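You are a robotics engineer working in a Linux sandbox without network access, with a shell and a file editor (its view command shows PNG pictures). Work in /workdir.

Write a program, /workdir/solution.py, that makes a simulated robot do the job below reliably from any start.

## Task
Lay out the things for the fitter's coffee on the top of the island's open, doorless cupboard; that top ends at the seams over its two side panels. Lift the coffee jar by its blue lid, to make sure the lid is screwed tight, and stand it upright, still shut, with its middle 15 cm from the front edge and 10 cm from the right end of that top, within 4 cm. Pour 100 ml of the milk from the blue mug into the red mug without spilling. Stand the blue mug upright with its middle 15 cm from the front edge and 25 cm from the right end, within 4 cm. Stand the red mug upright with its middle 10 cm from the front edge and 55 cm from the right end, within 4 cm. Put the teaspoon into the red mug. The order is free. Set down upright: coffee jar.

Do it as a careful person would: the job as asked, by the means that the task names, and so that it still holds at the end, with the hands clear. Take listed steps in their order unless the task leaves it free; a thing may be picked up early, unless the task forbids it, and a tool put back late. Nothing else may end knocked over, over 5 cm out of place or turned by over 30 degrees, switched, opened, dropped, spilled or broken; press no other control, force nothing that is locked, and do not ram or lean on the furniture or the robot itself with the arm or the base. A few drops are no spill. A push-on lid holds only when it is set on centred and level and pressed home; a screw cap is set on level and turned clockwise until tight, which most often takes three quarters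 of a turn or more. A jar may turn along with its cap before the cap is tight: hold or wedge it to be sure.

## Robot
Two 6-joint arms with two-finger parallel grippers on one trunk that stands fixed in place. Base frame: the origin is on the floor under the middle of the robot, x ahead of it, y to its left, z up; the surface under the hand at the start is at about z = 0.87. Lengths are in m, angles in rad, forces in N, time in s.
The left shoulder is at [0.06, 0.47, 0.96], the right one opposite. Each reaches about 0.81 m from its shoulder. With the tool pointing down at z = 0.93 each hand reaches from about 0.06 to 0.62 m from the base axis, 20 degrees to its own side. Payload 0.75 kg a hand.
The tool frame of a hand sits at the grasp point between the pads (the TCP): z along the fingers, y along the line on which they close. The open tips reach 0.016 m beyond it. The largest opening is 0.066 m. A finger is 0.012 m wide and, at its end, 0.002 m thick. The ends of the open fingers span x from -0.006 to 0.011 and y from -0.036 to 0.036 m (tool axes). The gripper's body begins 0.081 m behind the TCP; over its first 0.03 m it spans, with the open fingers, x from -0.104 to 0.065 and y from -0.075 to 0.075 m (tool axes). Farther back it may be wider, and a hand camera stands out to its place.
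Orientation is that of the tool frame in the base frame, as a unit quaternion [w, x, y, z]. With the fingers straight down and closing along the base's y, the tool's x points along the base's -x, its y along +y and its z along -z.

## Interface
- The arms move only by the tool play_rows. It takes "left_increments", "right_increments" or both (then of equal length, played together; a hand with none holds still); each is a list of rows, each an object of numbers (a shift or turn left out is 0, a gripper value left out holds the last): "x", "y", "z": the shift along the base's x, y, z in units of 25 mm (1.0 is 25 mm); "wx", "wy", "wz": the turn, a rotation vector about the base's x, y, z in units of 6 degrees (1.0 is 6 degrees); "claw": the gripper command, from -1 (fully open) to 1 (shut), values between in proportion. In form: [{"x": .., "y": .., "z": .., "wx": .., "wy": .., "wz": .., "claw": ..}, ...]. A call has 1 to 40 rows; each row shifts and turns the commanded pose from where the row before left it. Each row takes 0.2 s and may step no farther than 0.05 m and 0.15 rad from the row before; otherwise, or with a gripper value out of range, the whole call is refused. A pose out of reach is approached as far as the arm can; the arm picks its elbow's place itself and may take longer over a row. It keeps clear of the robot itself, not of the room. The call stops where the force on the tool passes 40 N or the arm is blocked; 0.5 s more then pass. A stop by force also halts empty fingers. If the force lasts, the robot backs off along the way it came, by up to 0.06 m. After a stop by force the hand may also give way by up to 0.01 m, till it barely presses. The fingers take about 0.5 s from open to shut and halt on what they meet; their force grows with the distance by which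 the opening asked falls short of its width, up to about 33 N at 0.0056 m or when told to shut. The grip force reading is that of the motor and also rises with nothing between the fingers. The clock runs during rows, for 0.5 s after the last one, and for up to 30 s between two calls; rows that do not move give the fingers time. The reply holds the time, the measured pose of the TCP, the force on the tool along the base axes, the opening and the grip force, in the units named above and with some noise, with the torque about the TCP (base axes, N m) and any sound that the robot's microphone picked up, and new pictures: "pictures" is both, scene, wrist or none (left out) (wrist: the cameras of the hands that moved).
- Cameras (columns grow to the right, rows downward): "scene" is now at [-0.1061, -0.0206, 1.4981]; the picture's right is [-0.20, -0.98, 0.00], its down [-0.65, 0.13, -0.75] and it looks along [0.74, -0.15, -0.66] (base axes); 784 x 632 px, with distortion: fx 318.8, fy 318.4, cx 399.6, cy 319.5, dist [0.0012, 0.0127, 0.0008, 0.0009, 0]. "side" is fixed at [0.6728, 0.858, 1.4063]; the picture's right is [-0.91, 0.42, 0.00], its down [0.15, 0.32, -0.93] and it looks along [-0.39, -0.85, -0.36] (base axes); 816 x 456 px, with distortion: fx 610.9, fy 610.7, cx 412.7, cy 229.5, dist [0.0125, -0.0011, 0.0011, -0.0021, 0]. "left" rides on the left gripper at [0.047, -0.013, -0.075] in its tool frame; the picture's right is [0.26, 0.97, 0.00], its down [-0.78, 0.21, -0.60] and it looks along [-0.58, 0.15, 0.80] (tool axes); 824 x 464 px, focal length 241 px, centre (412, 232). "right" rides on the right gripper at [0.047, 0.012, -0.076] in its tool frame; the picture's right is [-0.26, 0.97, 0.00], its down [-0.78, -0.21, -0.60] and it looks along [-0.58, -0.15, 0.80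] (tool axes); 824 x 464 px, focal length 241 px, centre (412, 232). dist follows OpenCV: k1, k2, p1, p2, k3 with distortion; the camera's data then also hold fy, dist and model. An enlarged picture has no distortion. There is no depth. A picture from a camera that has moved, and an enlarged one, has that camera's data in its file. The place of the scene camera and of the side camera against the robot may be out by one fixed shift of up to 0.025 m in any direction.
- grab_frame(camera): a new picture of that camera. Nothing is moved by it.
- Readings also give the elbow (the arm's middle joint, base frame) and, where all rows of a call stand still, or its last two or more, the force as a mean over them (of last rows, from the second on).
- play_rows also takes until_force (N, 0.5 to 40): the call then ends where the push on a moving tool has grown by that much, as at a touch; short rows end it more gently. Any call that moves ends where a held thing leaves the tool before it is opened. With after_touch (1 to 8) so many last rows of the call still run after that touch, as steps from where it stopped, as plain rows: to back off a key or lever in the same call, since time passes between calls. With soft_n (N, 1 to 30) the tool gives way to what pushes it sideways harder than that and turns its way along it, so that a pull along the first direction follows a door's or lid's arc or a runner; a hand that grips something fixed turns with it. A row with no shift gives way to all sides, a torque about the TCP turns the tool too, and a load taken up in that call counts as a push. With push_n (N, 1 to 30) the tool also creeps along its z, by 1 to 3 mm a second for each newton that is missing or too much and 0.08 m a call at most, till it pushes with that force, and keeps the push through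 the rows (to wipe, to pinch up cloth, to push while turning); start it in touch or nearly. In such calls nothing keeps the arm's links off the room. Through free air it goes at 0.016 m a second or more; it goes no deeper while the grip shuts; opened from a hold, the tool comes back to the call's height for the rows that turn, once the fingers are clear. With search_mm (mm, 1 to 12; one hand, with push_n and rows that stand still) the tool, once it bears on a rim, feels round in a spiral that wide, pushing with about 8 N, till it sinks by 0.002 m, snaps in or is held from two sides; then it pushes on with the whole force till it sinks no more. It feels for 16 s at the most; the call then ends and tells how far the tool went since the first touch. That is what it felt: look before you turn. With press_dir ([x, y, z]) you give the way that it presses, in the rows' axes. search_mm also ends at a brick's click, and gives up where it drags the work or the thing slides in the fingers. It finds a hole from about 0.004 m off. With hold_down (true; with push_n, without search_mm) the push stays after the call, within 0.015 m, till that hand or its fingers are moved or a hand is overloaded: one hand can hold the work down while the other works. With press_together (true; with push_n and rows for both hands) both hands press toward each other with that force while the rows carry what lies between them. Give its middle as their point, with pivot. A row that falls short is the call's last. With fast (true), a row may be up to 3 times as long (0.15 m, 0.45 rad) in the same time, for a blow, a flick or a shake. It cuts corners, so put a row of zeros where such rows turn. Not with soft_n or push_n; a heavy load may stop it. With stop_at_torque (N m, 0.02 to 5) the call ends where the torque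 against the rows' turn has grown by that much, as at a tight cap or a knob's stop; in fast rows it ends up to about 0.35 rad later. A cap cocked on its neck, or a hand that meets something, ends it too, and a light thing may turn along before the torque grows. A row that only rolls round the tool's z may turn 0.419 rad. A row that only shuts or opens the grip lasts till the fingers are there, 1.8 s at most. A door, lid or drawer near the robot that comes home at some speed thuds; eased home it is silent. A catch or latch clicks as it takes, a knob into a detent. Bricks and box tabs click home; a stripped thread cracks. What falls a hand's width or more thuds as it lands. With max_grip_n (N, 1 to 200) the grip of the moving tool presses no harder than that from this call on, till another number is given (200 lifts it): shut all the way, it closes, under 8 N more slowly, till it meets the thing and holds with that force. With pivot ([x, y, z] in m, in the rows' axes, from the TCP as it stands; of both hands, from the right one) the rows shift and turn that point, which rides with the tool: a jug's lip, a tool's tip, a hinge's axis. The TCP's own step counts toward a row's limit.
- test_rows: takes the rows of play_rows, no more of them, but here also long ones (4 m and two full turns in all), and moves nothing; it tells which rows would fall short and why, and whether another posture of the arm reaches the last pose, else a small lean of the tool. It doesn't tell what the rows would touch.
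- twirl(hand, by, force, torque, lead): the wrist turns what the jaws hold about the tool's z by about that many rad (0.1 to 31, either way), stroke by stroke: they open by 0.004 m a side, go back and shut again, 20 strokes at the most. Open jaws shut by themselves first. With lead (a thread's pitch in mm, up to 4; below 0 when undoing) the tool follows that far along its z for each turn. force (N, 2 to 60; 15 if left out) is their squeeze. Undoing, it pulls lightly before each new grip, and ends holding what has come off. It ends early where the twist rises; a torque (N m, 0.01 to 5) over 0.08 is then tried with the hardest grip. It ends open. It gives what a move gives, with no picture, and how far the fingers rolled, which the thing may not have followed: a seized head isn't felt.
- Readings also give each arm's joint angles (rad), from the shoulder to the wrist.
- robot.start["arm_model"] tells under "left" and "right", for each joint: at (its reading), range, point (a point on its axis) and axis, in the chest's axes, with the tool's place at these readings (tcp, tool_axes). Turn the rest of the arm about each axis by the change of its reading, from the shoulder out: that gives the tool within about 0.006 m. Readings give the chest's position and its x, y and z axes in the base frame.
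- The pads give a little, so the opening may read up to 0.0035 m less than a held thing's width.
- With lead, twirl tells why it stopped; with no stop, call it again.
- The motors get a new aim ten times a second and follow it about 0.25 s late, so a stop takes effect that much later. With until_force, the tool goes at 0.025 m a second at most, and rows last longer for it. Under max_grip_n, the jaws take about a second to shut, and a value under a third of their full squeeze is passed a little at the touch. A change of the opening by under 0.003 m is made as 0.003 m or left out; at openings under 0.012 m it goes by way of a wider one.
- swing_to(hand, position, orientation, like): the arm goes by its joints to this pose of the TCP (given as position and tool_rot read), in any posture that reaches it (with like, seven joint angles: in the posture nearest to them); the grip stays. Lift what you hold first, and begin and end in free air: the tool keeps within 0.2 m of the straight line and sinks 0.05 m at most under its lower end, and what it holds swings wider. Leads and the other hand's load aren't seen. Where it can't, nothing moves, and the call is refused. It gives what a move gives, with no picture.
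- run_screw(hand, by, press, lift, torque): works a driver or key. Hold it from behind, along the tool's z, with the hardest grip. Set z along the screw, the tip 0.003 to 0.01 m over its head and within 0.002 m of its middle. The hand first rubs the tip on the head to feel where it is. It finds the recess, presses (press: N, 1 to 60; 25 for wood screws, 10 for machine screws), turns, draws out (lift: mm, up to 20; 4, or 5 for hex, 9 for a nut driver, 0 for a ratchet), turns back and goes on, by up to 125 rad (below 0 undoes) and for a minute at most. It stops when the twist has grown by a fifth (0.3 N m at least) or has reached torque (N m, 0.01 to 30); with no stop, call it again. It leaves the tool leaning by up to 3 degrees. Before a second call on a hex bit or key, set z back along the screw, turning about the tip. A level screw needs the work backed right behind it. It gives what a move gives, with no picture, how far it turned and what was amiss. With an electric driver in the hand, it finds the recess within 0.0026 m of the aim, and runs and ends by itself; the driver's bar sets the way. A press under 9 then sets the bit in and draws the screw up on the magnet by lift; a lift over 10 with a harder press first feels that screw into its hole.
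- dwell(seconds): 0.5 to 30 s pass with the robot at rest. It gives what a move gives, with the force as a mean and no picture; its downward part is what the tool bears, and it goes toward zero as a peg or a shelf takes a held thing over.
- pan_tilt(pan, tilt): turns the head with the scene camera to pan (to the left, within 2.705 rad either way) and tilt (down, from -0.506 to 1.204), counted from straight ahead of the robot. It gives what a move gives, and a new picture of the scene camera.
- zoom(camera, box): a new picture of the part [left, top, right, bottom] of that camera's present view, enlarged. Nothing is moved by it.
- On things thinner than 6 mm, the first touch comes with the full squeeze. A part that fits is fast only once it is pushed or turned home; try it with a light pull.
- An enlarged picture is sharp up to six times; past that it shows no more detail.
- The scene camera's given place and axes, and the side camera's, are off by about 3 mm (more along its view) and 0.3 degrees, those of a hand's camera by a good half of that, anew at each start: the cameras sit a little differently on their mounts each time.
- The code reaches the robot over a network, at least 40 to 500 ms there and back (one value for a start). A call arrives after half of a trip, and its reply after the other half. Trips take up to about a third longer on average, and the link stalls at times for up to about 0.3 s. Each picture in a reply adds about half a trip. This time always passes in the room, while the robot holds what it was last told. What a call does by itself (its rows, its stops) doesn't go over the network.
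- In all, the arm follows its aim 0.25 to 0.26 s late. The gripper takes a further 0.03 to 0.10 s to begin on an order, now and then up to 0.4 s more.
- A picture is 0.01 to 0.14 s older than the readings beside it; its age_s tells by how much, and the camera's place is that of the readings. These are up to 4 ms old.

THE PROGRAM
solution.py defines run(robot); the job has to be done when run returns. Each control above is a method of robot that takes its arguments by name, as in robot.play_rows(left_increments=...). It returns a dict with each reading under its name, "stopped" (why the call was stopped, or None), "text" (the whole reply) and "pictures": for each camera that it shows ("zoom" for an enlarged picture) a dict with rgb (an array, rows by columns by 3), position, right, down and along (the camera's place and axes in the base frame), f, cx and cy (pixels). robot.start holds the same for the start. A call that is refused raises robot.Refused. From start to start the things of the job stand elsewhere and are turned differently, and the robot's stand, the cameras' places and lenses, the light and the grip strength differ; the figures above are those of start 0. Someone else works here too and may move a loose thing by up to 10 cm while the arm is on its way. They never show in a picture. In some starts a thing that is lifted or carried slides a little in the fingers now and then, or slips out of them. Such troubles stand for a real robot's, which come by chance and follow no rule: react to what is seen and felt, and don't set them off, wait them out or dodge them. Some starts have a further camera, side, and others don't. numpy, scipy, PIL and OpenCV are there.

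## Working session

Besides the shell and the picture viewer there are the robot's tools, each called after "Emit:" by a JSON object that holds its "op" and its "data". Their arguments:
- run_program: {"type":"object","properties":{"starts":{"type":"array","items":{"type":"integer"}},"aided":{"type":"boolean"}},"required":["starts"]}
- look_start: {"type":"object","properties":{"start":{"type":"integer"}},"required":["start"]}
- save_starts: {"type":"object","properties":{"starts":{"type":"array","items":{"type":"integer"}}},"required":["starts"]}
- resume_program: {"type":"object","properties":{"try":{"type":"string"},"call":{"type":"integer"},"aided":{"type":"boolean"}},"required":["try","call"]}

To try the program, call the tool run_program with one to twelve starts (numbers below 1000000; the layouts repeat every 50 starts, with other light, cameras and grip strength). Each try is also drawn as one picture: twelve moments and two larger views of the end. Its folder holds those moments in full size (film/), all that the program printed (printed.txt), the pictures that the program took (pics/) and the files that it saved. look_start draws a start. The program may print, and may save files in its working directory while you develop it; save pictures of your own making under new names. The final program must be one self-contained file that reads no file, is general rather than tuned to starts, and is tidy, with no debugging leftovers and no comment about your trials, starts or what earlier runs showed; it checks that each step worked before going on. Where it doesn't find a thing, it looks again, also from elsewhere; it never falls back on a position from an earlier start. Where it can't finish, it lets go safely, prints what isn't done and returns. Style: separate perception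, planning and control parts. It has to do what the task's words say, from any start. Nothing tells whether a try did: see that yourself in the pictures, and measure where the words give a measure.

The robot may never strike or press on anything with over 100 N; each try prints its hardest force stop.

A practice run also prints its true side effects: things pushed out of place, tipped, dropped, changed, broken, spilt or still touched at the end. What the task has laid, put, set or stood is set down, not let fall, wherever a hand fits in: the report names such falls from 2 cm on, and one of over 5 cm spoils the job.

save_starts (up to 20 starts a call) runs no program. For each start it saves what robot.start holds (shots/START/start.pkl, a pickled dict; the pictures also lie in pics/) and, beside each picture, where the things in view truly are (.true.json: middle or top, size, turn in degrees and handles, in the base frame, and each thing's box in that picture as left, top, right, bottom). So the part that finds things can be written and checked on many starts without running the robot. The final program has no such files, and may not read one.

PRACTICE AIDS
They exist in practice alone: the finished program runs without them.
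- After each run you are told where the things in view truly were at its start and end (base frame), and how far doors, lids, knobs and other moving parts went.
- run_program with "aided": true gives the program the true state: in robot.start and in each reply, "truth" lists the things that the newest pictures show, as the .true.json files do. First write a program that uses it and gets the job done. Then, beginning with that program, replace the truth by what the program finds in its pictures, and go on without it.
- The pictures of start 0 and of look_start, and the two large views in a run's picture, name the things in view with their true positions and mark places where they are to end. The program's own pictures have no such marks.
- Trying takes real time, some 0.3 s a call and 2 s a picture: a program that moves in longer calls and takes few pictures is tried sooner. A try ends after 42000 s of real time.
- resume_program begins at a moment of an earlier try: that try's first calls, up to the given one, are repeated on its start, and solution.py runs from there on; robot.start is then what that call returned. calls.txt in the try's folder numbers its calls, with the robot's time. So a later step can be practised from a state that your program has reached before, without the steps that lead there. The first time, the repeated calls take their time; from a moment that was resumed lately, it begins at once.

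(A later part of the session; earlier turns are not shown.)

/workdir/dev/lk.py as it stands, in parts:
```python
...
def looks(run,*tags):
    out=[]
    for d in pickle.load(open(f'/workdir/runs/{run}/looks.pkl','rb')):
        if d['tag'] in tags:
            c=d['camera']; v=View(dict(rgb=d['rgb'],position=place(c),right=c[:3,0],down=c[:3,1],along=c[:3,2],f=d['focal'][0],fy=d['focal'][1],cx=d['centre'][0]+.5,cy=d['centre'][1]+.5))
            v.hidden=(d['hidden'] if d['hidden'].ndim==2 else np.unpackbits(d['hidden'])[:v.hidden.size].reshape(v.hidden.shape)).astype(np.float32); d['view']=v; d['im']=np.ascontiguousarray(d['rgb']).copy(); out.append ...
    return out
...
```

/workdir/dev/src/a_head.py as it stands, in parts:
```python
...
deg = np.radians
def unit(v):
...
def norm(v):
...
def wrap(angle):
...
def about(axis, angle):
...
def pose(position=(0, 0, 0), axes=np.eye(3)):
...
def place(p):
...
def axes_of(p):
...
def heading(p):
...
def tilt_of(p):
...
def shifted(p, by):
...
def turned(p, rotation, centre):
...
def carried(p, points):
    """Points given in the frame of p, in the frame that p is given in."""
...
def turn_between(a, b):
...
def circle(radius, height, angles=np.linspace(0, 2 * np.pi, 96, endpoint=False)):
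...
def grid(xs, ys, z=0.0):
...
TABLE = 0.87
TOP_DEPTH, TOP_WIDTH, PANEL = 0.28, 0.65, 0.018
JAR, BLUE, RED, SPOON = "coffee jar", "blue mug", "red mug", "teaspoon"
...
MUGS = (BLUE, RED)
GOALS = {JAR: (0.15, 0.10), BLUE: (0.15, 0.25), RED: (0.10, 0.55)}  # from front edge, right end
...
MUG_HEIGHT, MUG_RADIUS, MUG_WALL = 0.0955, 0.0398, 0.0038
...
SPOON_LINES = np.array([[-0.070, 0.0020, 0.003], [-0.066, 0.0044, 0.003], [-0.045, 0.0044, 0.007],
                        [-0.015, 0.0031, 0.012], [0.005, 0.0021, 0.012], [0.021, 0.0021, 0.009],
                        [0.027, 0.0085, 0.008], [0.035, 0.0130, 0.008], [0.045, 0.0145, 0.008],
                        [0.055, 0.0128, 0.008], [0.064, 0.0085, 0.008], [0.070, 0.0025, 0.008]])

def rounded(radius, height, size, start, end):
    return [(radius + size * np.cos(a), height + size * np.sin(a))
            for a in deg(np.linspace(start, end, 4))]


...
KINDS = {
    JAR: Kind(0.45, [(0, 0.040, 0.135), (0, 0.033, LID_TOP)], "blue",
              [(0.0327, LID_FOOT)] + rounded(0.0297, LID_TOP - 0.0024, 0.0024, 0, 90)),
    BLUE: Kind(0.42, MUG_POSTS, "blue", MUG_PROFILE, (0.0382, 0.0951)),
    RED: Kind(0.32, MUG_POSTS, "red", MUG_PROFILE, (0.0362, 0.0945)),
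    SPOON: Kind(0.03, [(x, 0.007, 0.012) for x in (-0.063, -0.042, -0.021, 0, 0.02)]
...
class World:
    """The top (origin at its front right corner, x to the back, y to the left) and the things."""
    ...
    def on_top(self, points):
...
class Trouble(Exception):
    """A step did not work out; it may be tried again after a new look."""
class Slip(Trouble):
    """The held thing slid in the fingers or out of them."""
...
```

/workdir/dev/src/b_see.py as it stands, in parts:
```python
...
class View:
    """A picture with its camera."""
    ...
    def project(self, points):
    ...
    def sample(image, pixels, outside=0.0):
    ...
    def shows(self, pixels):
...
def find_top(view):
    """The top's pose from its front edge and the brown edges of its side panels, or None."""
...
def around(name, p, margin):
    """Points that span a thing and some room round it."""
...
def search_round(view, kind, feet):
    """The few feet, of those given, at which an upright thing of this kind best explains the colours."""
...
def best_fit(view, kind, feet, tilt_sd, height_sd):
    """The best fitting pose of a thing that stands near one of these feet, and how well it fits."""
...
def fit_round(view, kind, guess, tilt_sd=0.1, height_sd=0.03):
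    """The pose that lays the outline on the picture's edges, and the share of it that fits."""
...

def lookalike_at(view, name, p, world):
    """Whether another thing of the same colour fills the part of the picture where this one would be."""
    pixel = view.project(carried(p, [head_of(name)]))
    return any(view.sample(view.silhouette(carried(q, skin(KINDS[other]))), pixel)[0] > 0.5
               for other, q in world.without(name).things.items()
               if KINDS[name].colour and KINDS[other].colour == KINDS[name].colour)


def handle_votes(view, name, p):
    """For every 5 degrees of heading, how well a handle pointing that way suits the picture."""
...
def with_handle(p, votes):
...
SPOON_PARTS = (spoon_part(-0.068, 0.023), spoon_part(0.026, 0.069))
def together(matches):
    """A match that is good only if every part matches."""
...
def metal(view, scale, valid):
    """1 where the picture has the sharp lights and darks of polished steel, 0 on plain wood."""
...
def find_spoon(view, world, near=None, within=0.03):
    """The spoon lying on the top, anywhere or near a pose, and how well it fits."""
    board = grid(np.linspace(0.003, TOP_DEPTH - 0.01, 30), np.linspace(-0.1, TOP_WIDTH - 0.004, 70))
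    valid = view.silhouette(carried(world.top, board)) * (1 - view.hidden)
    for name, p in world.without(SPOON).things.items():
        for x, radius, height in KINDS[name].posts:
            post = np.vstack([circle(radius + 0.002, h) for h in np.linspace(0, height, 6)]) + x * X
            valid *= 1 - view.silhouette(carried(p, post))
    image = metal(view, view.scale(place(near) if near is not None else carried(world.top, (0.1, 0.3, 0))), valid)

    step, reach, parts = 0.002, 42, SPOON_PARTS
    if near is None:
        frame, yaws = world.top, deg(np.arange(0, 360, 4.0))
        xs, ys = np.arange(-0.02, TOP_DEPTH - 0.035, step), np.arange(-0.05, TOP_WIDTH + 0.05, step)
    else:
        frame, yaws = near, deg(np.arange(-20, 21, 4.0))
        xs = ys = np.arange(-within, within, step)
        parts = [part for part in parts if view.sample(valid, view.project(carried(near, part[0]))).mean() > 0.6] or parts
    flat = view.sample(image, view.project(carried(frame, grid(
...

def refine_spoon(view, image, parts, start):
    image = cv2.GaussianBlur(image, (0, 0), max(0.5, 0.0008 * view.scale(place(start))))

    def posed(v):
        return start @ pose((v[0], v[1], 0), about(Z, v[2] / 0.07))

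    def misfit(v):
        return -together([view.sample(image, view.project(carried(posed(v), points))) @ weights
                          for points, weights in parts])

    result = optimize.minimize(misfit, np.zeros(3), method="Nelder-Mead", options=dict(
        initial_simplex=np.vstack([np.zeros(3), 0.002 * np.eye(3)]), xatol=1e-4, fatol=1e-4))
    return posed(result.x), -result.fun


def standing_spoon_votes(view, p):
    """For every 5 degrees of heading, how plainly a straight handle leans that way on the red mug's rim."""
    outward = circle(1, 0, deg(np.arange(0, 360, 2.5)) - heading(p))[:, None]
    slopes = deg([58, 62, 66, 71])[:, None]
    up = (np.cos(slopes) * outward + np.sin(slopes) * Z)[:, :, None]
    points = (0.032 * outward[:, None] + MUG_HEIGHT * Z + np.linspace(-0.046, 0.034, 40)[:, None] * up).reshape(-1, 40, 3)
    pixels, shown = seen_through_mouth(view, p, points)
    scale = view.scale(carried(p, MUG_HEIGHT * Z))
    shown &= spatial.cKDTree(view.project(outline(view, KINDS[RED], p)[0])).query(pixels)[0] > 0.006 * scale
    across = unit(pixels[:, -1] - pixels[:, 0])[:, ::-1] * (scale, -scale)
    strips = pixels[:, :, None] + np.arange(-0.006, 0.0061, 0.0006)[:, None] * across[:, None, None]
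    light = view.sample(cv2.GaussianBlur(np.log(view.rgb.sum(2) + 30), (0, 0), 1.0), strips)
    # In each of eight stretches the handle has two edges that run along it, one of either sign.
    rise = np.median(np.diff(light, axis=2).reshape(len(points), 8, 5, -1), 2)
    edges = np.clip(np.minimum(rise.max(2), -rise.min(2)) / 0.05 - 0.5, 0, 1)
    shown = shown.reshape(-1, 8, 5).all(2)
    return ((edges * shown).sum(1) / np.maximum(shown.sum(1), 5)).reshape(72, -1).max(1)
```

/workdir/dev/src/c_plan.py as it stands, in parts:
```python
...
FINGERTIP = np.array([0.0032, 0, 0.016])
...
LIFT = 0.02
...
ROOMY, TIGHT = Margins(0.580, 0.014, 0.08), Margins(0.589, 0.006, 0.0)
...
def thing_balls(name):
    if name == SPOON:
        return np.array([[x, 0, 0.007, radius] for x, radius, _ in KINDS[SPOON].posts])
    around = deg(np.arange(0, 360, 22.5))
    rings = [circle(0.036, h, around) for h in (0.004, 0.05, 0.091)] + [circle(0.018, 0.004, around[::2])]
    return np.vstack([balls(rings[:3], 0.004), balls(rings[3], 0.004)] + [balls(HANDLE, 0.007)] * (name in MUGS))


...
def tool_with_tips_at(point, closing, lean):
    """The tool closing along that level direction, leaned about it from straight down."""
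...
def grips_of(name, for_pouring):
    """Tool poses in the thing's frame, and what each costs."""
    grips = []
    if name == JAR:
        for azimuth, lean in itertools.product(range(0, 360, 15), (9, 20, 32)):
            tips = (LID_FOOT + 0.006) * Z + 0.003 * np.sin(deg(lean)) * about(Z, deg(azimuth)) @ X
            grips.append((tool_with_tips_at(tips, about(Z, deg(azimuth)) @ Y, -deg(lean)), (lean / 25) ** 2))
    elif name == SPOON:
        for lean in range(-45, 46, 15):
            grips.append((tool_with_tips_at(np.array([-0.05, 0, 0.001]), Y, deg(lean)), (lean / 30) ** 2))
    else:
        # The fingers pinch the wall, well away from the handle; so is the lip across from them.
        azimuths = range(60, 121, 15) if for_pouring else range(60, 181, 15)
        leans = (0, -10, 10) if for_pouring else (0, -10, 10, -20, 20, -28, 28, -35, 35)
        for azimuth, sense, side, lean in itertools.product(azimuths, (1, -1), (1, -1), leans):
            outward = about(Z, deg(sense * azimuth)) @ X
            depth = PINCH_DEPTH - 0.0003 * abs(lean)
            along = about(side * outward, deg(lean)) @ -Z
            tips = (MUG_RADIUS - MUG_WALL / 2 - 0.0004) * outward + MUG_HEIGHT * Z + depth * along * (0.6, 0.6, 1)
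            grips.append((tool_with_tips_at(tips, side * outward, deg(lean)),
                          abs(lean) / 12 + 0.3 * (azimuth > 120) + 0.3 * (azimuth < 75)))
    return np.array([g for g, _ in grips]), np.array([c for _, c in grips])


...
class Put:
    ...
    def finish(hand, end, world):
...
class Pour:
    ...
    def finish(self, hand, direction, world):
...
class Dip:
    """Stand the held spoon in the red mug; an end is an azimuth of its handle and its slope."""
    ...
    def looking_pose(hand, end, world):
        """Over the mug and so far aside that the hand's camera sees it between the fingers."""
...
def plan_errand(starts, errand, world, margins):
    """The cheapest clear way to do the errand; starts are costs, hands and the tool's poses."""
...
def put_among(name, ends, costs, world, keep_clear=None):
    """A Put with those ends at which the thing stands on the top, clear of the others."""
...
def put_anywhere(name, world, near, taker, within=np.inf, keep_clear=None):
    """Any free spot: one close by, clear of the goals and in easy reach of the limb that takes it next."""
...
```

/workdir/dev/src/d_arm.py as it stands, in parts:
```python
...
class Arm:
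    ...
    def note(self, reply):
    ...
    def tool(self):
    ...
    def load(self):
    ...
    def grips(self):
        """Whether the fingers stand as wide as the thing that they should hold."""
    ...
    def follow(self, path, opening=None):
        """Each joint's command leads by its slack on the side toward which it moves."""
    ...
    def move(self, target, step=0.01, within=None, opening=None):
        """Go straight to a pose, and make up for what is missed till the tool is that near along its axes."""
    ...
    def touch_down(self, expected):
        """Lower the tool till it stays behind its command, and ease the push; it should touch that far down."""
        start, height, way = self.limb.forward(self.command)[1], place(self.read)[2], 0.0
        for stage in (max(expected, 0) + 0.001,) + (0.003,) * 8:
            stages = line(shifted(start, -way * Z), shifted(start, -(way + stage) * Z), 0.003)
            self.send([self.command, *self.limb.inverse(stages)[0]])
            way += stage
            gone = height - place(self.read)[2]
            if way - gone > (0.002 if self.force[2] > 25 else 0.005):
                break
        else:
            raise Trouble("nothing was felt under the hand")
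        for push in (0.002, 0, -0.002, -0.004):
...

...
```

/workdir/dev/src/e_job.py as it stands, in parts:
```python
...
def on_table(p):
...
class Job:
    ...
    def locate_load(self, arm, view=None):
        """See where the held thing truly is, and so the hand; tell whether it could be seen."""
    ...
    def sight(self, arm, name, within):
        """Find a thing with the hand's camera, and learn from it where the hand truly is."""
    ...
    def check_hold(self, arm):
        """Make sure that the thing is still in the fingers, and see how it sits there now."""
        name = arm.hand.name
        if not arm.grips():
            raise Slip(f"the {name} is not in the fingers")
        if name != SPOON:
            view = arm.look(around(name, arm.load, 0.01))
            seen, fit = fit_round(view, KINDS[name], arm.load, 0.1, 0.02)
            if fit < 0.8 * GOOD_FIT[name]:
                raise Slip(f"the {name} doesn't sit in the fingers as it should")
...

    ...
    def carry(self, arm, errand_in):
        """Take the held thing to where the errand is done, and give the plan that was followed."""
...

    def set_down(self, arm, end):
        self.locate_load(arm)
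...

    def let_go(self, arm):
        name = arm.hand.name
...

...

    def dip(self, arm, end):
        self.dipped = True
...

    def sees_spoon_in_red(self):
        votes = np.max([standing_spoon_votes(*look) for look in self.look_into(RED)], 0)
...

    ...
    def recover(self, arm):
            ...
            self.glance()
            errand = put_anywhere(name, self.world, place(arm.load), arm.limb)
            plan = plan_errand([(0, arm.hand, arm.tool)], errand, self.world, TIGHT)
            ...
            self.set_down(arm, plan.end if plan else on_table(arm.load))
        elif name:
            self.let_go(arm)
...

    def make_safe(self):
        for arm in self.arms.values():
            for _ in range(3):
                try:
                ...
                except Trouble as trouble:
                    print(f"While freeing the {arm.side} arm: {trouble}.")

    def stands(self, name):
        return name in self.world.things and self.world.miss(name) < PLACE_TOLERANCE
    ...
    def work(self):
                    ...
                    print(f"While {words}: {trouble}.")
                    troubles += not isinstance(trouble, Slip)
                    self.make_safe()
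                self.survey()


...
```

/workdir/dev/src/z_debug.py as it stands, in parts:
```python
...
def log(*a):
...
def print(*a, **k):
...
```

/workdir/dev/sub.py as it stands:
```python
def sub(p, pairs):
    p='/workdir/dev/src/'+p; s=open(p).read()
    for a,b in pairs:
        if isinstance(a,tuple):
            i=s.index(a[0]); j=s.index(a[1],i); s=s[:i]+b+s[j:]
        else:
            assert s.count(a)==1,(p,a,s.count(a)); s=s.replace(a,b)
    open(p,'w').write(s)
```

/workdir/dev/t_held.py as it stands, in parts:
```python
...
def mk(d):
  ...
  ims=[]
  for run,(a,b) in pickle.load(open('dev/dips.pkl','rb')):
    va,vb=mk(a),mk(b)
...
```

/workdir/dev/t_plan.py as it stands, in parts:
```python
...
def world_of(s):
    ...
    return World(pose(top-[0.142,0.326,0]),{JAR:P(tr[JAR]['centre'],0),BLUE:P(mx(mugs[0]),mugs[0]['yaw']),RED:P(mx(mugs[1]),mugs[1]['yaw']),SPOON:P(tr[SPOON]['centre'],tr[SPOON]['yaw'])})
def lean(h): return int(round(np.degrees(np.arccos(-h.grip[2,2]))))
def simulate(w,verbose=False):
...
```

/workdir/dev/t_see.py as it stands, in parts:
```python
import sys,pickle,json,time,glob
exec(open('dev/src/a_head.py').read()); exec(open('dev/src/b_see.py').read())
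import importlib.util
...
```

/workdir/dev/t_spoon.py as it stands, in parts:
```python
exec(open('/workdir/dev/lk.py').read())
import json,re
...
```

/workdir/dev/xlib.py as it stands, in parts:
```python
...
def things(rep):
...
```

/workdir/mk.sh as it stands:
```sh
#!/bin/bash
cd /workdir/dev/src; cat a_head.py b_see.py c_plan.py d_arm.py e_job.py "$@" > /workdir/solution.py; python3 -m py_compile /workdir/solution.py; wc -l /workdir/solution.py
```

View /tmp/a.png

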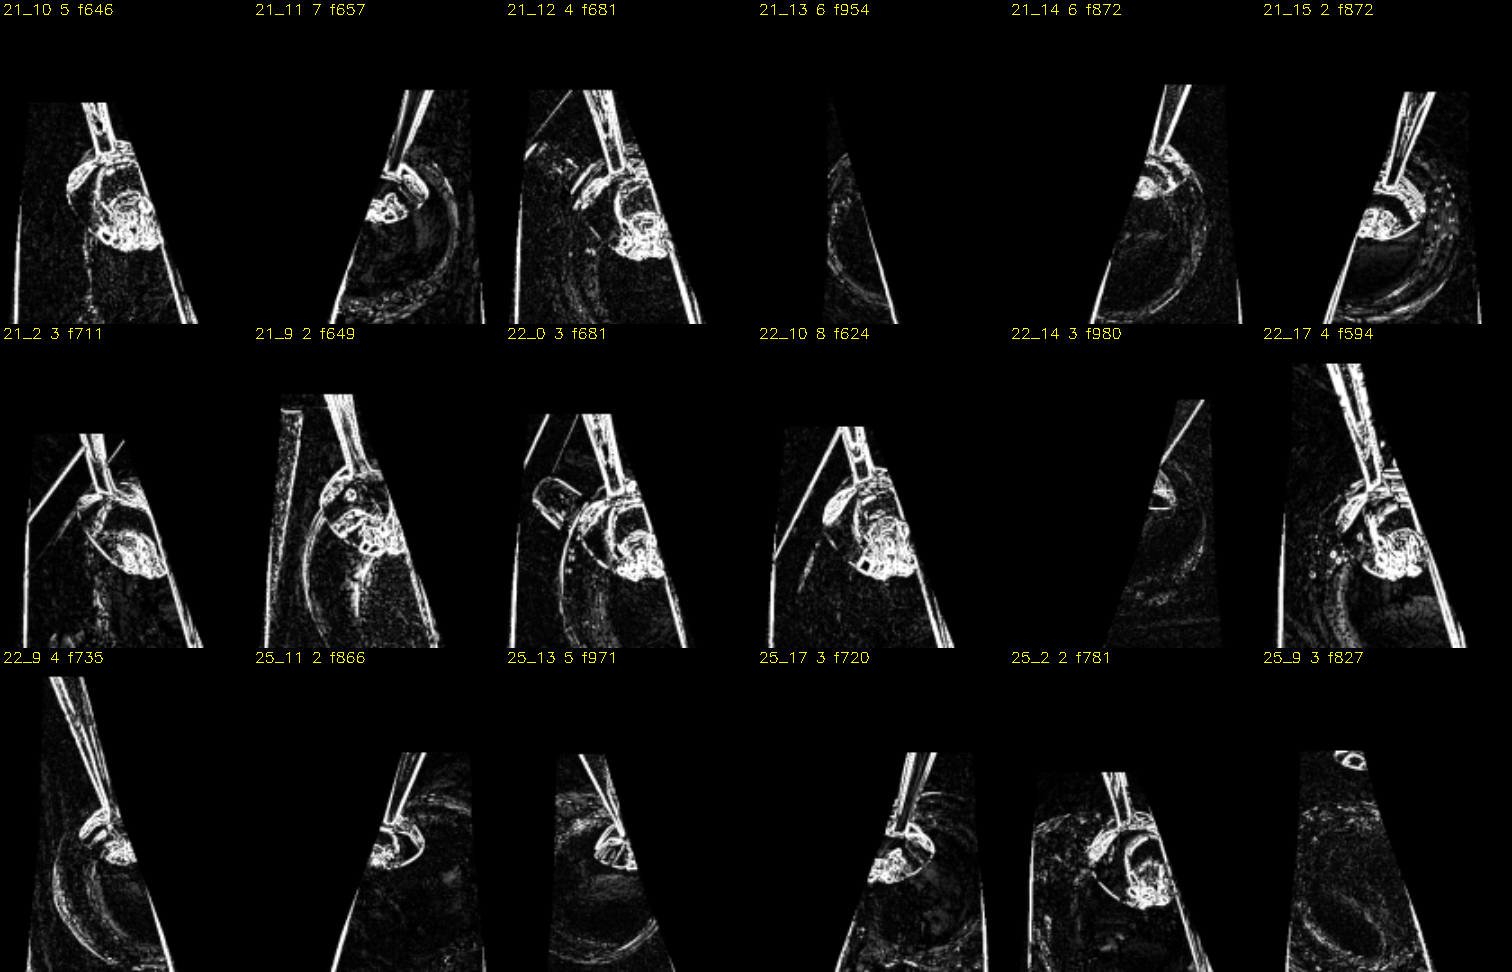

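```bash
cd /workdir; python3 - <<'EOF'
exec(open('/workdir/dev/sub.py').read())
sub('b_see.py',[
("def standing_spoon_votes(view, p):",
'''def swung_spoons(p):
    """The poses that a spoon may have come to by swinging and sliding in the pinch."""
    pinch = carried(p, SPOON_PINCH)
    return np.array([shifted(turned(p, about(p[:3, 2], sideways) @ about(p[:3, 1], down), pinch), out * p[:3, 0])
                     for down in deg(np.arange(-16, 35, 1.5)) for sideways in deg([-2, 0, 2]) for out in (0, 0.008)])


def find_held_spoon(before, view, poses):
    """The pose that best suits the edges which stayed put when the hand moved, and how well it does."""
    slopes = [np.stack(np.gradient(cv2.GaussianBlur(np.log(v.rgb.sum(2) + 60), (0, 0), 0.9)), -1) for v in (before, view)]
    alike = (unit(slopes[0] + 1e-9) * unit(slopes[1] + 1e-9)).sum(-1) ** 4
    steady = np.clip((np.minimum(*map(norm, slopes)) * alike - 0.012) / 0.012, 0, 1) * (1 - view.hidden)
    scale = view.scale(place(poses[0]))
    size = 2 * int(0.0015 * scale) + 1
    steady = cv2.morphologyEx(cv2.GaussianBlur(steady.astype(np.float32), (0, 0), 1.0), cv2.MORPH_CLOSE, np.ones((size, size)))
    rim = view.project(carried(poses, np.vstack([SPOON_LINES[6:], SPOON_LINES[6:] * (1, -1, 1)])))
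    outward = rim - rim.mean(1, keepdims=True)

    def share(pixels):
        shown = view.shows(pixels)
        return (view.sample(steady, pixels) * shown).sum(1) / (shown.sum(1) + 2)

    fits = (share(np.concatenate([rim - k * outward for k in (0.1, 0.3, 0.5, 0.7)], 1))
            - share(np.concatenate([rim + k * scale * unit(outward) for k in (0.002, 0.0035, 0.005)], 1)))
    return poses[np.argmax(fits)], fits.max()


def standing_spoon_votes(view, p):'''),
])
sub('a_head.py',[("\n\n\ndef rounded(","\nSPOON_PINCH = np.array([-0.05, 0, 0.006])  # where the fingers take it\n\n\ndef rounded(")])
EOF
cat > dev/t_held2.py <<'EOF'
__name__='x'; exec(open('/workdir/dev/t_held.py').read())
ims=[]
for run,(a,b) in pickle.load(open('dev/dips.pkl','rb')):
    va,vb=mk(a),mk(b)
    k=va.focal[0]/vb.focal[0]; M=np.array([[k,0,va.centre[0]-k*vb.centre[0]],[0,k,va.centre[1]-k*vb.centre[1]]])
    va.rgb=cv2.warpAffine(va.rgb,M,(824,464),flags=cv2.WARP_INVERSE_MAP|cv2.INTER_LINEAR)
    t=time.time(); p,fit=find_held_spoon(va,vb,swung_spoons(b['load'])); t=time.time()-t
    r=np.degrees(turn_between(b['load'],p))@axes_of(b['load'])
    im=b['rgb'].copy()
    for x,half,h in SPOON_LINES[4:]:
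        for s in(-1,1): cv2.circle(im,tuple(int(a) for a in vb.project(carried(p,np.array([x,s*half,h])))),3,(0,255,0),-1)
    c=vb.project(carried(p,np.array([0.045,0,0.008]))); z=vb.focal[0]/400; im=cv2.resize(im,None,fx=1/z,fy=1/z,interpolation=cv2.INTER_AREA); c=(c/z).astype(int)
    im=np.pad(im,((300,300),(300,300),(0,0)))[c[1]+300-80:c[1]+300+70,c[0]+300-70:c[0]+300+70]
    im=cv2.resize(im,None,fx=1.8,fy=1.8); cv2.putText(im,run[1:].replace('start','')+f" {fit:.2f} r{r[1]:.0f} {r[2]:.0f} {t:.1f}s",(2,14),0,0.5,(255,255,0)); ims.append(im)
vz.grid(ims,6,'/tmp/a.png')
EOF
python3 dev/t_held2.py
```

```text
(no output)
```

View /tmp/a.png

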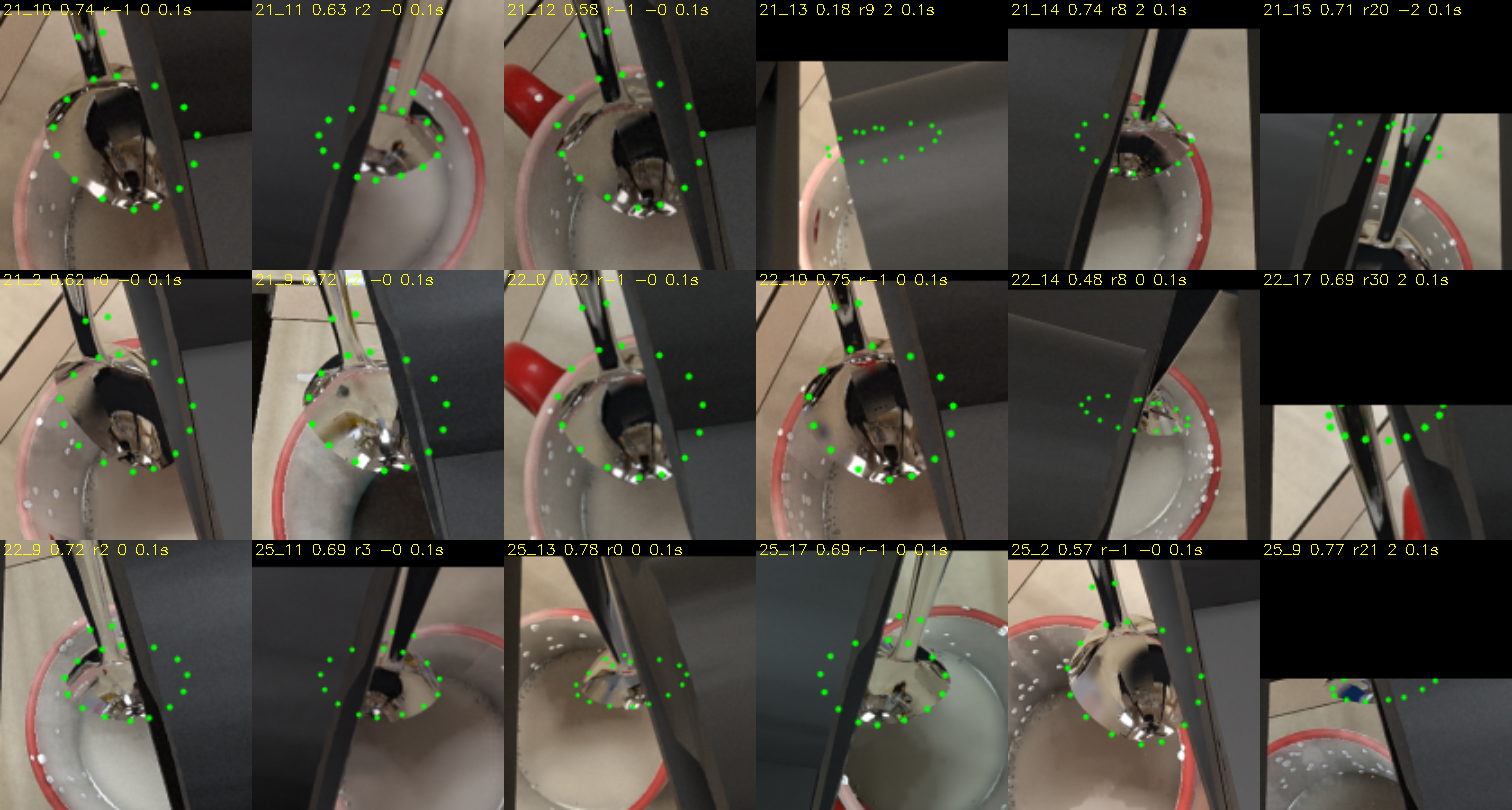

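```bash
cd /workdir; python3 - <<'EOF'
exec(open('/workdir/dev/sub.py').read())
sub('b_see.py',[
(("    outward = rim - rim.mean(1","def standing_spoon_votes"),
'''    outward, tip = rim - rim.mean(1, keepdims=True), rim[:, [4, 5, 10, 11]]
    onward = unit(tip.mean(1, keepdims=True) - view.project(carried(poses, [SPOON_PINCH])))

    def share(pixels):
        pixels = np.concatenate(pixels, 1)
        shown = view.shows(pixels)
        return (view.sample(steady, pixels) * shown).sum(1) / (shown.sum(1) + 2)

    beside = share([rim + k * scale * unit(outward) for k in (0.002, 0.0035, 0.005)])
    beyond = share([tip + k * scale * onward for k in (0.003, 0.005, 0.007, 0.009, 0.011)])
    fits = share([rim - k * outward for k in (0.1, 0.3, 0.5, 0.7)]) - 0.6 * beside - beyond
    return poses[np.argmax(fits)], fits.max()


'''),
])
EOF
sed -i 's/ims.append(im)$/ims.append(im); print(run,round(fit,2),r[1:])/' dev/t_held2.py; python3 dev/t_held2.py
```

```text
021_start10 0.72 [-1.  0.]
021_start11 0.67 [ 2. -0.]
021_start12 0.58 [-1. -0.]
021_start13 0.2 [9.5 2. ]
021_start14 0.73 [8. 2.]
021_start15 0.65 [-1.  0.]
021_start2 0.62 [-2.5  2. ]
021_start9 0.49 [27.5  2. ]
022_start0 0.67 [-1. -0.]
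022_start10 0.69 [-1.  0.]
022_start14 0.48 [ 6.5 -2. ]
022_start17 0.64 [-1.  2.]
022_start9 0.73 [2. 0.]
025_start11 0.7 [ 3.5 -0. ]
025_start13 0.79 [0.5 0. ]
025_start17 0.71 [-1.  0.]
025_start2 0.57 [-1.  2.]
025_start9 0.78 [21.5  2. ]
```

```bash
cd /workdir; for r in 021_start13 022_start14 022_start9 025_start9 025_start13 021_start14 021_start10; do echo $r $(grep -A8 "teaspoon Dip" runs/$r/log.txt | grep "PLAN\|shut" | tail -2 | cut -c1-70); done; python3 - <<'EOF'
__name__='x'; exec(open('/workdir/dev/t_held.py').read())
for run,(a,b) in pickle.load(open('dev/dips.pkl','rb')):
    c=np.linalg.inv(b['load'])@b['camera']; print(run, place(c)*1e3, np.degrees(np.arctan2(c[2,3]-0.008,0.045-c[0,3])).round())
EOF
```

```text
021_start13 [181 t302] PLAN right teaspoon Dip lean 30 az 180 end [45. 81.] [191 t320] shut w 8.1 shift [-0.5 -0.7 -0.1]
022_start14 [176 t305] PLAN left teaspoon Dip lean 30 az 180 end [345. 74.] [188 t325] shut w 7.9 shift [0.4 0.2 0.1]
022_start9 [116 t208] PLAN right teaspoon Dip lean 15 az 180 end [90. 74.] [130 t234] shut w 8.2 shift [0.3 0.3 0.1]
025_start9 [113 t202] PLAN right teaspoon Dip lean 15 az 180 end [90. 74.] [126 t226] shut w 8.2 shift [0.8 0. 0.2]
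025_start13 [167 t278] PLAN right teaspoon Dip lean 30 az 180 end [45. 81.] [183 t302] shut w 8.4 shift [ 2.2 -1.2 -0.4]
021_start14 [202 t349] PLAN left teaspoon Dip lean 15 az 180 end [ 0. 74.] [215 t368] shut w 8.0 shift [-4.4 -2.3 -0.1]
021_start10 [295 t570] PLAN right teaspoon Dip lean 0 az 180 end [30. 74.] [306 t590] shut w 7.5 shift [-2.2 2. -0.1]
021_start10 [-92.7  11.6  92.5] 32.0
021_start11 [-113.7  -12.1   76. ] 23.0
021_start12 [-92.5  11.5  92.2] 31.0
021_start13 [-131.7   11.    57.5] 16.0
021_start14 [-115.4  -12.9   77. ] 23.0
021_start15 [-116.7  -10.    79.7] 24.0
021_start2 [-95.8  11.3  97.1] 32.0
021_start9 [-96.   12.7  92.6] 31.0
022_start0 [-93.3  13.   91.4] 31.0
022_start10 [-92.7  11.6  92.5] 32.0
022_start14 [-132.8  -12.9   57.4] 16.0
022_start17 [-93.2  10.4  94.4] 32.0
022_start9 [-118.2   12.7   77.6] 23.0
025_start11 [-113.7  -12.1   76. ] 23.0
025_start13 [-131.7   11.    57.5] 16.0
025_start17 [-116.7  -13.1   79. ] 24.0
025_start2 [-95.8  11.3  97.1] 32.0
025_start9 [-118.2   12.7   77.6] 23.0
```

```bash
cd /workdir; cat dev/t_spoon.py | head -40; cat > /tmp/d.py <<'EOF'
exec(open('/workdir/dev/lk.py').read())
run='025_start14'
c=vz.load(f'/workdir/runs/{run}/pics/006_zoom'); v=View(c)
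log=open(f'/workdir/runs/{run}/log.txt').read().split('\n'); print(log[:2])
import re
n=[float(x) for x in re.findall(r'-?\d+\.?\d*(?:e-?\d+)?',log[0].split('top')[1])]
top=pose(np.array(n[:3])/1e3,about(Z,deg(n[3]))); v.camera=shifted(v.camera,-n[4]/1e3*Z)
P=lambda x,y,a: top@pose((x/1e3,y/1e3,0),about(Z,deg(a)))
w=World(top,{JAR:P(244,201,0),BLUE:P(138,580,50),RED:P(172,437,15)})
for a in (116,-64):
    p,f=find_spoon(v,w,P(77,271,a),0.015); print(w.on_top(place(p))*1e3,np.degrees(heading(p)),f)
im=c['rgb'].copy(); valid=np.ones(im.shape[:2],np.float32); m=metal(v,v.scale(place(p)),valid)
u=v.project(place(p)).astype(int); cr=lambda i:cv2.resize(i[u[1]-50:u[1]+50,u[0]-90:u[0]+90],None,fx=4,fy=4,interpolation=cv2.INTER_CUBIC)
vz.grid([cr(im),cr(np.repeat((m*255).astype(np.uint8)[...,None],3,2))],2,'/tmp/a.png'); print(v.scale(place(p)))
EOF
python3 /tmp/d.py
```

```text
exec(open('/workdir/dev/lk.py').read())
import json,re
def test(tag,pic):
    v=View(pic); feet=grid(np.arange(0.15,0.68,0.007),np.arange(-0.55,0.42,0.007),TABLE).reshape(-1,3)
    f={n:best_fit(v,KINDS[n],search_round(v,KINDS[n],feet),0.002,0.03) for n in GOALS}
    good=[place(p)[2]-TABLE for p,q in f.values() if q>0.6]; v.camera=shifted(v.camera,-(np.median(good) if good else 0)*Z); w=World(find_top(v))
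    if w.top is None: return print(tag,'no top',end='; ')
    for n,(p,q) in f.items():
        if q>0.4:
            p=on_table(fit_round(v,KINDS[n],on_table(p),.002,.001)[0]); w.things[n]=with_handle(p,handle_votes(v,n,p)) if n in MUGS else p
    t=time.time(); p,q=find_spoon(v,w); t=time.time()-t; v.hide(around(SPOON,p,0.012)); p2,q2=find_spoon(v,w)
    print(tag,(w.on_top(place(p))[:2]*1e3).astype(int),f'{q:.2f}/{q2:.2f} {t:.1f}s',end='; ',flush=True)
for s in (0,1,5,6,7,9): test(f'o{s}',pickle.load(open(f'/workdir/runs/010_start{s}/data.pkl','rb'))['over'])
for r in ('017_start0','017_start3','017_start4','017_start6','014_start2'):
    fs=sorted(glob.glob(f'/workdir/runs/{r}/pics/*zoom.png'))
    if fs: test(r,vz.load(fs[0][:-4]))
for s in range(20): test(f's{s}',pickle.load(open(f'/workdir/shots/{s}/start.pkl','rb'))['pictures']['scene'])
['[4 t11] top [ 248. -356.  870.] 0.0 dz 4.7', '[5 t11] survey coffee[244 201]0 blue[138 580]50 red[172 437]15 teaspoon[ 77 271]116']
[ 76.7 271.5   0. ] 116.06517893966475 0.45394337428496984
[ 75.  271.4   0. ] -70.53675590218877 0.5638350844833864
829.7628688898127
```

View /tmp/a.png

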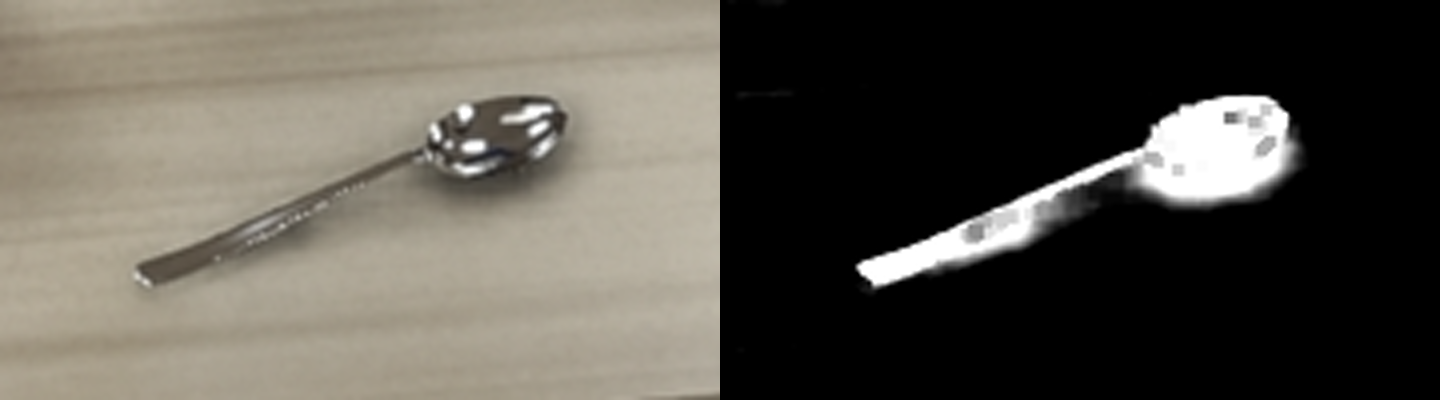

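```bash
cd /workdir; python3 - <<'EOF'
exec(open('/workdir/dev/sub.py').read())
sub('b_see.py',[
(("    step, reach, parts = 0.002, 42, SPOON_PARTS","def refine_spoon"),
'''    def search_round_about(p, reach):
        parts = [part for part in SPOON_PARTS if view.sample(valid, view.project(carried(p, part[0]))).mean() > 0.6]
        return match_spoon(view, image, parts or SPOON_PARTS, p, np.arange(-20, 21, 4.0), (-reach, reach), (-reach, reach))

    p, fit = search_round_about(near, within) if near is not None else match_spoon(
        view, image, SPOON_PARTS, world.top, np.arange(0, 360, 4.0), (-0.02, TOP_DEPTH - 0.035), (-0.05, TOP_WIDTH + 0.05))
    # Shadows blur the shape; the bowl is the end with more steel on it.
    either_way = p @ pose(axes=about(Z, np.array([0, np.pi])))
    bowls = view.project(carried(either_way, SPOON_PARTS[1][0][SPOON_PARTS[1][1] > 0]))
    if view.sample(valid, bowls).mean(1).min() > 0.8 and np.diff(view.sample(image, bowls).mean(1))[0] > 0.12:
        return search_round_about(either_way[1], 0.012)
    return p, fit


def match_spoon(view, image, parts, frame, yaws, x_range, y_range):
    """The best pose among these turns (in degrees) and shifts of a frame, and how well it fits."""
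    step, reach = 0.002, 42
    xs, ys = (np.arange(low - reach * step, high + reach * step, step) for low, high in (x_range, y_range))
    flat = view.sample(image, view.project(carried(frame, grid(xs, ys, 0.008))))

    def part_match(yaw, points, weights):
        cells = np.round((points @ about(Z, yaw).T)[:, :2] / step).astype(int) + reach
        template = np.zeros((2 * reach + 1,) * 2, np.float32)
        np.add.at(template, tuple(cells.T), weights)
        return cv2.matchTemplate(flat, template, cv2.TM_CCORR)

    best = (-1.0, None)
    for yaw in deg(yaws):
        match = together([part_match(yaw, *part) for part in parts])
        i, j = np.unravel_index(np.argmax(match), match.shape)
        if match[i, j] > best[0]:
            best = (match[i, j], frame @ pose((xs[i + reach], ys[j + reach], 0), about(Z, yaw)))
    return refine_spoon(view, image, parts, best[1])


'''),
("def lookalike_at(",
'''def fit_held(view, kind, expected):
    """Like fit_round, for a thing that may have slid down in the fingers."""
    best = (expected, 0.0)
    for slide in (0, 0.01, 0.02, 0.03):
        best = max(best, fit_round(view, kind, shifted(expected, -slide * Z), 0.1, 0.02), key=lambda fit: fit[1])
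        if best[1] > 0.6:
            break
    return best


def lookalike_at('''),
])
sub('c_plan.py',[
("tool_with_tips_at(np.array([-0.05, 0, 0.001]), Y, deg(lean))","tool_with_tips_at(SPOON_PINCH - 0.005 * Z, Y, deg(lean))"),
])
sub('d_arm.py',[("(0.003,) * 8:","(0.003,) * 12:")])
sub('e_job.py',[
("""        if name == SPOON:
            self.note(name, pose(place(known), axes_of(seen)))
""","""        if name == SPOON:
            self.note(name, pose(place(known), axes_of(seen)))
            if seen[:3, 0] @ known[:3, 0] < 0:
                raise Trouble("the spoon lies the other way round")
"""),
("""            view = arm.look(around(name, arm.load, 0.01))
            seen, fit = fit_round(view, KINDS[name], arm.load, 0.1, 0.02)
""","""            seen, fit = fit_held(arm.look(around(name, arm.load, 0.02)), KINDS[name], arm.load)
"""),
("""        if not arm.grips():
            raise Trouble(f"the fingers missed the {name}")
""","""        if not arm.grips() or name == SPOON and arm.width < 0.005:
            raise Trouble(f"the fingers missed the {name} or have it askew")
"""),
(("    def set_down(self, arm, end):","    def let_go"),
'''    def set_down(self, arm, end, hold_known=True):
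        """Lower the held thing; the last of the way is felt out, and all of it if the hold is in doubt."""
        self.locate_load(arm)
        end = pose(place(end), about(Z, heading(arm.load)))
        try:
            arm.move(shifted(end, (0.009 if hold_known else LIFT) * Z) @ arm.hand.grip, 0.006)
            arm.touch_down((place(arm.load)[2] - TABLE) * hold_known)
        except Halt as halt:
            print(f"While setting down the {arm.hand.name}: {halt}.")
            arm.touch_down(0)
        self.note(arm.hand.name, end)
        self.let_go(arm)

'''),
(("    def dip(self, arm, end):","    def sees_spoon_in_red"),
'''    def check_spoon(self, arm, target):
        """Move to the target, and see from the pictures before and after how the spoon hangs in the fingers."""
        def look():
            return arm.look(carried(swung_spoons(arm.load), SPOON_LINES[[6, -1]] * (1, 0, 1))
                            + 0.02 * np.array([1, -1])[:, None, None, None] * arm.tool[:3, 1])

        before = look()
        arm.move(target, within=0.002)
        seen, fit = find_held_spoon(before, look(), swung_spoons(arm.load))
        if fit < 0.4:
            raise Trouble("the spoon's bowl can't be seen under the fingers")
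        swung = norm(turn_between(arm.load, seen))
        arm.hand = replace(arm.hand, grip=np.linalg.inv(seen) @ arm.tool)
        if swung > deg(12):
            raise Slip("the spoon has swung in the fingers and has to be taken anew")

    def dip(self, arm, end):
        self.dipped = True
        self.sight(arm, RED, 0.035)
        arm.move(Dip.looking_pose(arm.hand, end, self.world), within=0.002)
        self.sight(arm, RED, 0.012)
        self.check_spoon(arm, Dip.finish(arm.hand, end, self.world)[0])
        path = Dip.finish(arm.hand, (end[0], tilt_of(arm.load)), self.world)
        arm.move(path[0], within=0.002)
        arm.follow(path[1:])
        self.check_hold(arm)
        self.let_go(arm)
        if not self.sees_spoon_in_red():
            raise Trouble("the spoon can't be seen in the red mug")

'''),
(("            errand = put_anywhere(name, self.world, place(arm.load), arm.limb)","        elif name:"),
'''            here = put_among(name, on_table(arm.load)[None], np.zeros(1), self.world)
            plan = None
            for errand in (here, put_anywhere(name, self.world, place(arm.load), arm.limb)):
                plan = plan or plan_errand([(0, arm.hand, arm.tool)], errand, self.world, TIGHT)
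            if plan:
                arm.follow(plan.carry[1:])
            self.set_down(arm, plan.end if plan else on_table(arm.load), hold_known=False)
'''),
("""                    print(f"While freeing the {arm.side} arm: {trouble}.")
""","""                    print(f"While freeing the {arm.side} arm: {trouble}.")
        return not any(arm.hand.name for arm in self.arms.values())
"""),
("""                    troubles += not isinstance(trouble, Slip)
                    self.make_safe()
""","""                    troubles += not isinstance(trouble, Slip)
                    if not self.make_safe():
                        raise Trouble("an arm can't be freed") from trouble
"""),
("    def make_safe(self):\n","    def make_safe(self):\n        \"\"\"Free both arms, and tell whether that worked.\"\"\"\n"),
])
EOF
python3 /tmp/d.py | tail -3; python3 dev/t_spoon.py 2>&1 | tail -3
```

```text
[ 75.1 271.3   0. ] -70.47710223510359 0.5640084082480376
[ 75.  271.4   0. ] -70.53675590218877 0.5638350844833864
829.7628688898127
o0 [ 42 391] 0.46/0.15 1.4s; o1 [ 61 324] 0.80/0.16 0.9s; o5 [ 43 230] 0.72/0.21 1.6s; o6 [ 76 307] 0.80/0.23 1.0s; o7 [ 65 268] 0.46/0.17 1.1s; o9 [ 37 303] 0.59/0.33 0.9s; 017_start0 [ 43 391] 0.47/0.16 1.8s; 017_start3 [ 89 284] 0.62/0.19 2.1s; 017_start4 [ 97 252] 0.67/0.21 1.9s; 017_start6 [ 76 313] 0.78/0.15 1.6s; s0 [ 42 391] 0.40/0.07 2.3s; s1 [ 63 324] 0.79/0.10 3.0s; s2 [ 77 282] 0.80/0.13 3.2s; s3 [ 90 284] 0.56/0.14 2.9s; s4 [ 97 252] 0.64/0.17 2.2s; s5 [ 43 232] 0.69/0.09 2.0s; s6 [ 78 314] 0.76/0.10 3.0s; s7 [ 67 271] 0.37/0.25 2.9s; s8 [ 61 303] 0.57/0.16 3.0s; s9 [ 37 312] 0.57/0.11 2.8s; s10 [ 36 175] 0.44/0.09 3.1s; s11 [ 37 305] 0.65/0.08 2.9s; s12 [ 98 250] 0.38/0.06 2.1s; s13 [ 55 218] 0.65/0.09 2.5s; s14 [ 76 271] 0.61/0.10 2.5s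; s15 [ 40 229] 0.47/0.08 2.6s; s16 [ 48 248] 0.64/0.18 2.6s; s17 [ 24 294] 0.53/0.12 1.9s; s18 [ 21 364] 0.50/0.14 1.9s; s19 [ 55 353] 0.67/0.09 2.1s; 
```

```bash
cd /workdir; python3 - <<'EOF'
exec(open('/workdir/dev/sub.py').read())
sub('e_job.py',[
(("            return arm.look(carried(swung_spoons","\n        before = look()"),
"""            return arm.look(carried(swung_spoons(arm.load), grid((0.02, 0.08), (-0.02, 0.02), 0.008).reshape(-1, 3)))
"""),])
EOF
cat > dev/t_flip.py <<'EOF'
exec(open('/workdir/dev/lk.py').read())
import json,os
__name__='x'; src=open('/workdir/dev/t_plan.py').read(); exec(src[src.index('def mx'):src.index('def lean')])
for s in range(20):
    pic=pickle.load(open(f'/workdir/shots/{s}/start.pkl','rb'))['pictures']['scene']; t=world_of(s)
    v=View(pic); feet=grid(np.arange(0.15,0.68,0.007),np.arange(-0.55,0.42,0.007),TABLE).reshape(-1,3)
    f={n:best_fit(v,KINDS[n],search_round(v,KINDS[n],feet),0.002,0.03) for n in GOALS}
    good=[place(p)[2]-TABLE for p,q in f.values() if q>0.6]; v.camera=shifted(v.camera,-(np.median(good) if good else 0)*Z); w=World(find_top(v))
    for n,(p,q) in f.items():
        if q>0.4:
            p=on_table(fit_round(v,KINDS[n],on_table(p),.002,.001)[0]); w.things[n]=with_handle(p,handle_votes(v,n,p)) if n in MUGS else p
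    p,q=find_spoon(v,w); print(s,f'{np.degrees(wrap(heading(p)-heading(t.things[SPOON]))):.0f}',end='; ',flush=True)
print()
for run in sorted(os.listdir('runs')):
    if run[:3] in('021','022','025') and os.path.exists(f'runs/{run}/looks.pkl'):
        out=[]
        for d in looks(run,'spoon'):
            w=World(d['top'],d['things']); p,q=find_spoon(d['view'],w,d['p'],0.012); out.append(f"{np.degrees(wrap(heading(p)-heading(d['p']))):.0f}/{q:.2f}")
        print(run,*out)
EOF
python3 dev/t_flip.py
cat > /tmp/e.py <<'EOF'
exec(open('/workdir/dev/lk.py').read())
import json
for run,k,side in(('025_start11',1,'right'),('025_start14',4,'right')):
    d=looks(run,'trouble')[k]; v=d['view']
    u=np.c_[[-0.26,0.97,0],[-0.78,-0.21,-0.60],[-0.58,-0.15,0.80]]; U,_,Vt=np.linalg.svd(u); tool=v.camera@np.linalg.inv(pose((0.047,0.012,-0.076),U@Vt))
    tips=carried(tool,FINGERTIP); out=unit((place(d['p'])-tips)@tool[:3,1]*tool[:3,1]*(1,1,0)); lean=np.degrees(np.arccos(-tool[2,2]))
    top=tips-0.034*tool[:3,2]*(0.6,0.6,1); g=pose(top+0.0375*out-MUG_HEIGHT*Z)
    print(run,'lean',lean,'guess',place(g)*1e3)
    for s in(0,.01,.02,.03):
        p,f=fit_round(v,KINDS[BLUE],shifted(g,-s*Z),0.1,0.02); print('  ',s,round(f,2),(place(p)-place(g))*1e3,np.degrees(tilt_of(p)))
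EOF
python3 /tmp/e.py
```

```text
0 -0; 1 1; 2 1; 3 0; 4 -1; 5 1; 6 0; 7 -2; 8 -1; 9 1; 10 -4; 11 2; 12 -2; 13 -1; 14 1; 15 1; 16 -1; 17 -4; 18 3; 19 1; 
021_start10 0/0.80 0/0.77 0/0.74 -0/0.72 -0/0.78 0/0.76 -0/0.74 0/0.72 0/0.69 0/0.63
021_start11 -0/0.74 0/0.69
021_start12 0/0.86 0/0.84 0/0.83 0/0.80
021_start13 0/0.81 0/0.71 0/0.66
021_start14 -0/0.75 0/0.71
021_start15 0/0.68 0/0.67
021_start2 0/0.73 0/0.71 0/0.76 0/0.67
021_start9 0/0.79 -0/0.75
022_start0 -0/0.79 0/0.79 0/0.84 0/0.79
022_start10 0/0.71 0/0.71
022_start14 -0/0.72 0/0.71 0/0.60 -0/0.68 0/0.65 0/0.71 0/0.62
022_start17 -0/0.68 0/0.65
022_start2 0/0.75 -0/0.76 0/0.68 0/0.80 0/0.73 0/0.72 0/0.71 0/0.76 -0/0.73 0/0.75 0/0.68
022_start9 0/0.64 0/0.70
025_start11 0/0.72 -0/0.69 -0/0.70 -0/0.64
025_start13 0/0.78 0/0.73 -0/0.69 0/0.56
025_start14 176/0.84 -177/0.81 -176/0.83 177/0.81 175/0.82 -177/0.81 -176/0.82 -177/0.77 175/0.80 175/0.86 176/0.80 177/0.87 0/0.59 0/0.53 0/0.81 0/0.81 0/0.72 0/0.73 0/0.80
025_start17 0/0.66 0/0.69 0/0.63 -0/0.61 0/0.68 -0/0.74
025_start2 0/0.75 0/0.72
025_start9 -0/0.67 0/0.67
025_start11 lean 18.131895689678306 guess [ 400.6 -132.4  900.3]
   0 0.18 [5.5 7.2 3.8] 5.751850361165991
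   0.01 0.21 [ 4.5  9.4 -6.6] 6.963676272198231
   0.02 0.7 [ -1.6  12.1 -29.5] 6.0094433028512455
   0.03 0.7 [ -1.5  12.1 -29.5] 6.005217232454731
025_start14 lean 18.97167808178976 guess [401.6 -92.5 891.1]
   0 0.23 [0.2 3.4 2.6] 0.43113796915493774
   0.01 0.8 [  6.8   8.2 -13.9] 6.195324677365067
   0.02 0.8 [  6.8   8.1 -13.9] 6.191389787262926
   0.03 0.8 [  6.8   8.1 -13.9] 6.190653961291646
```

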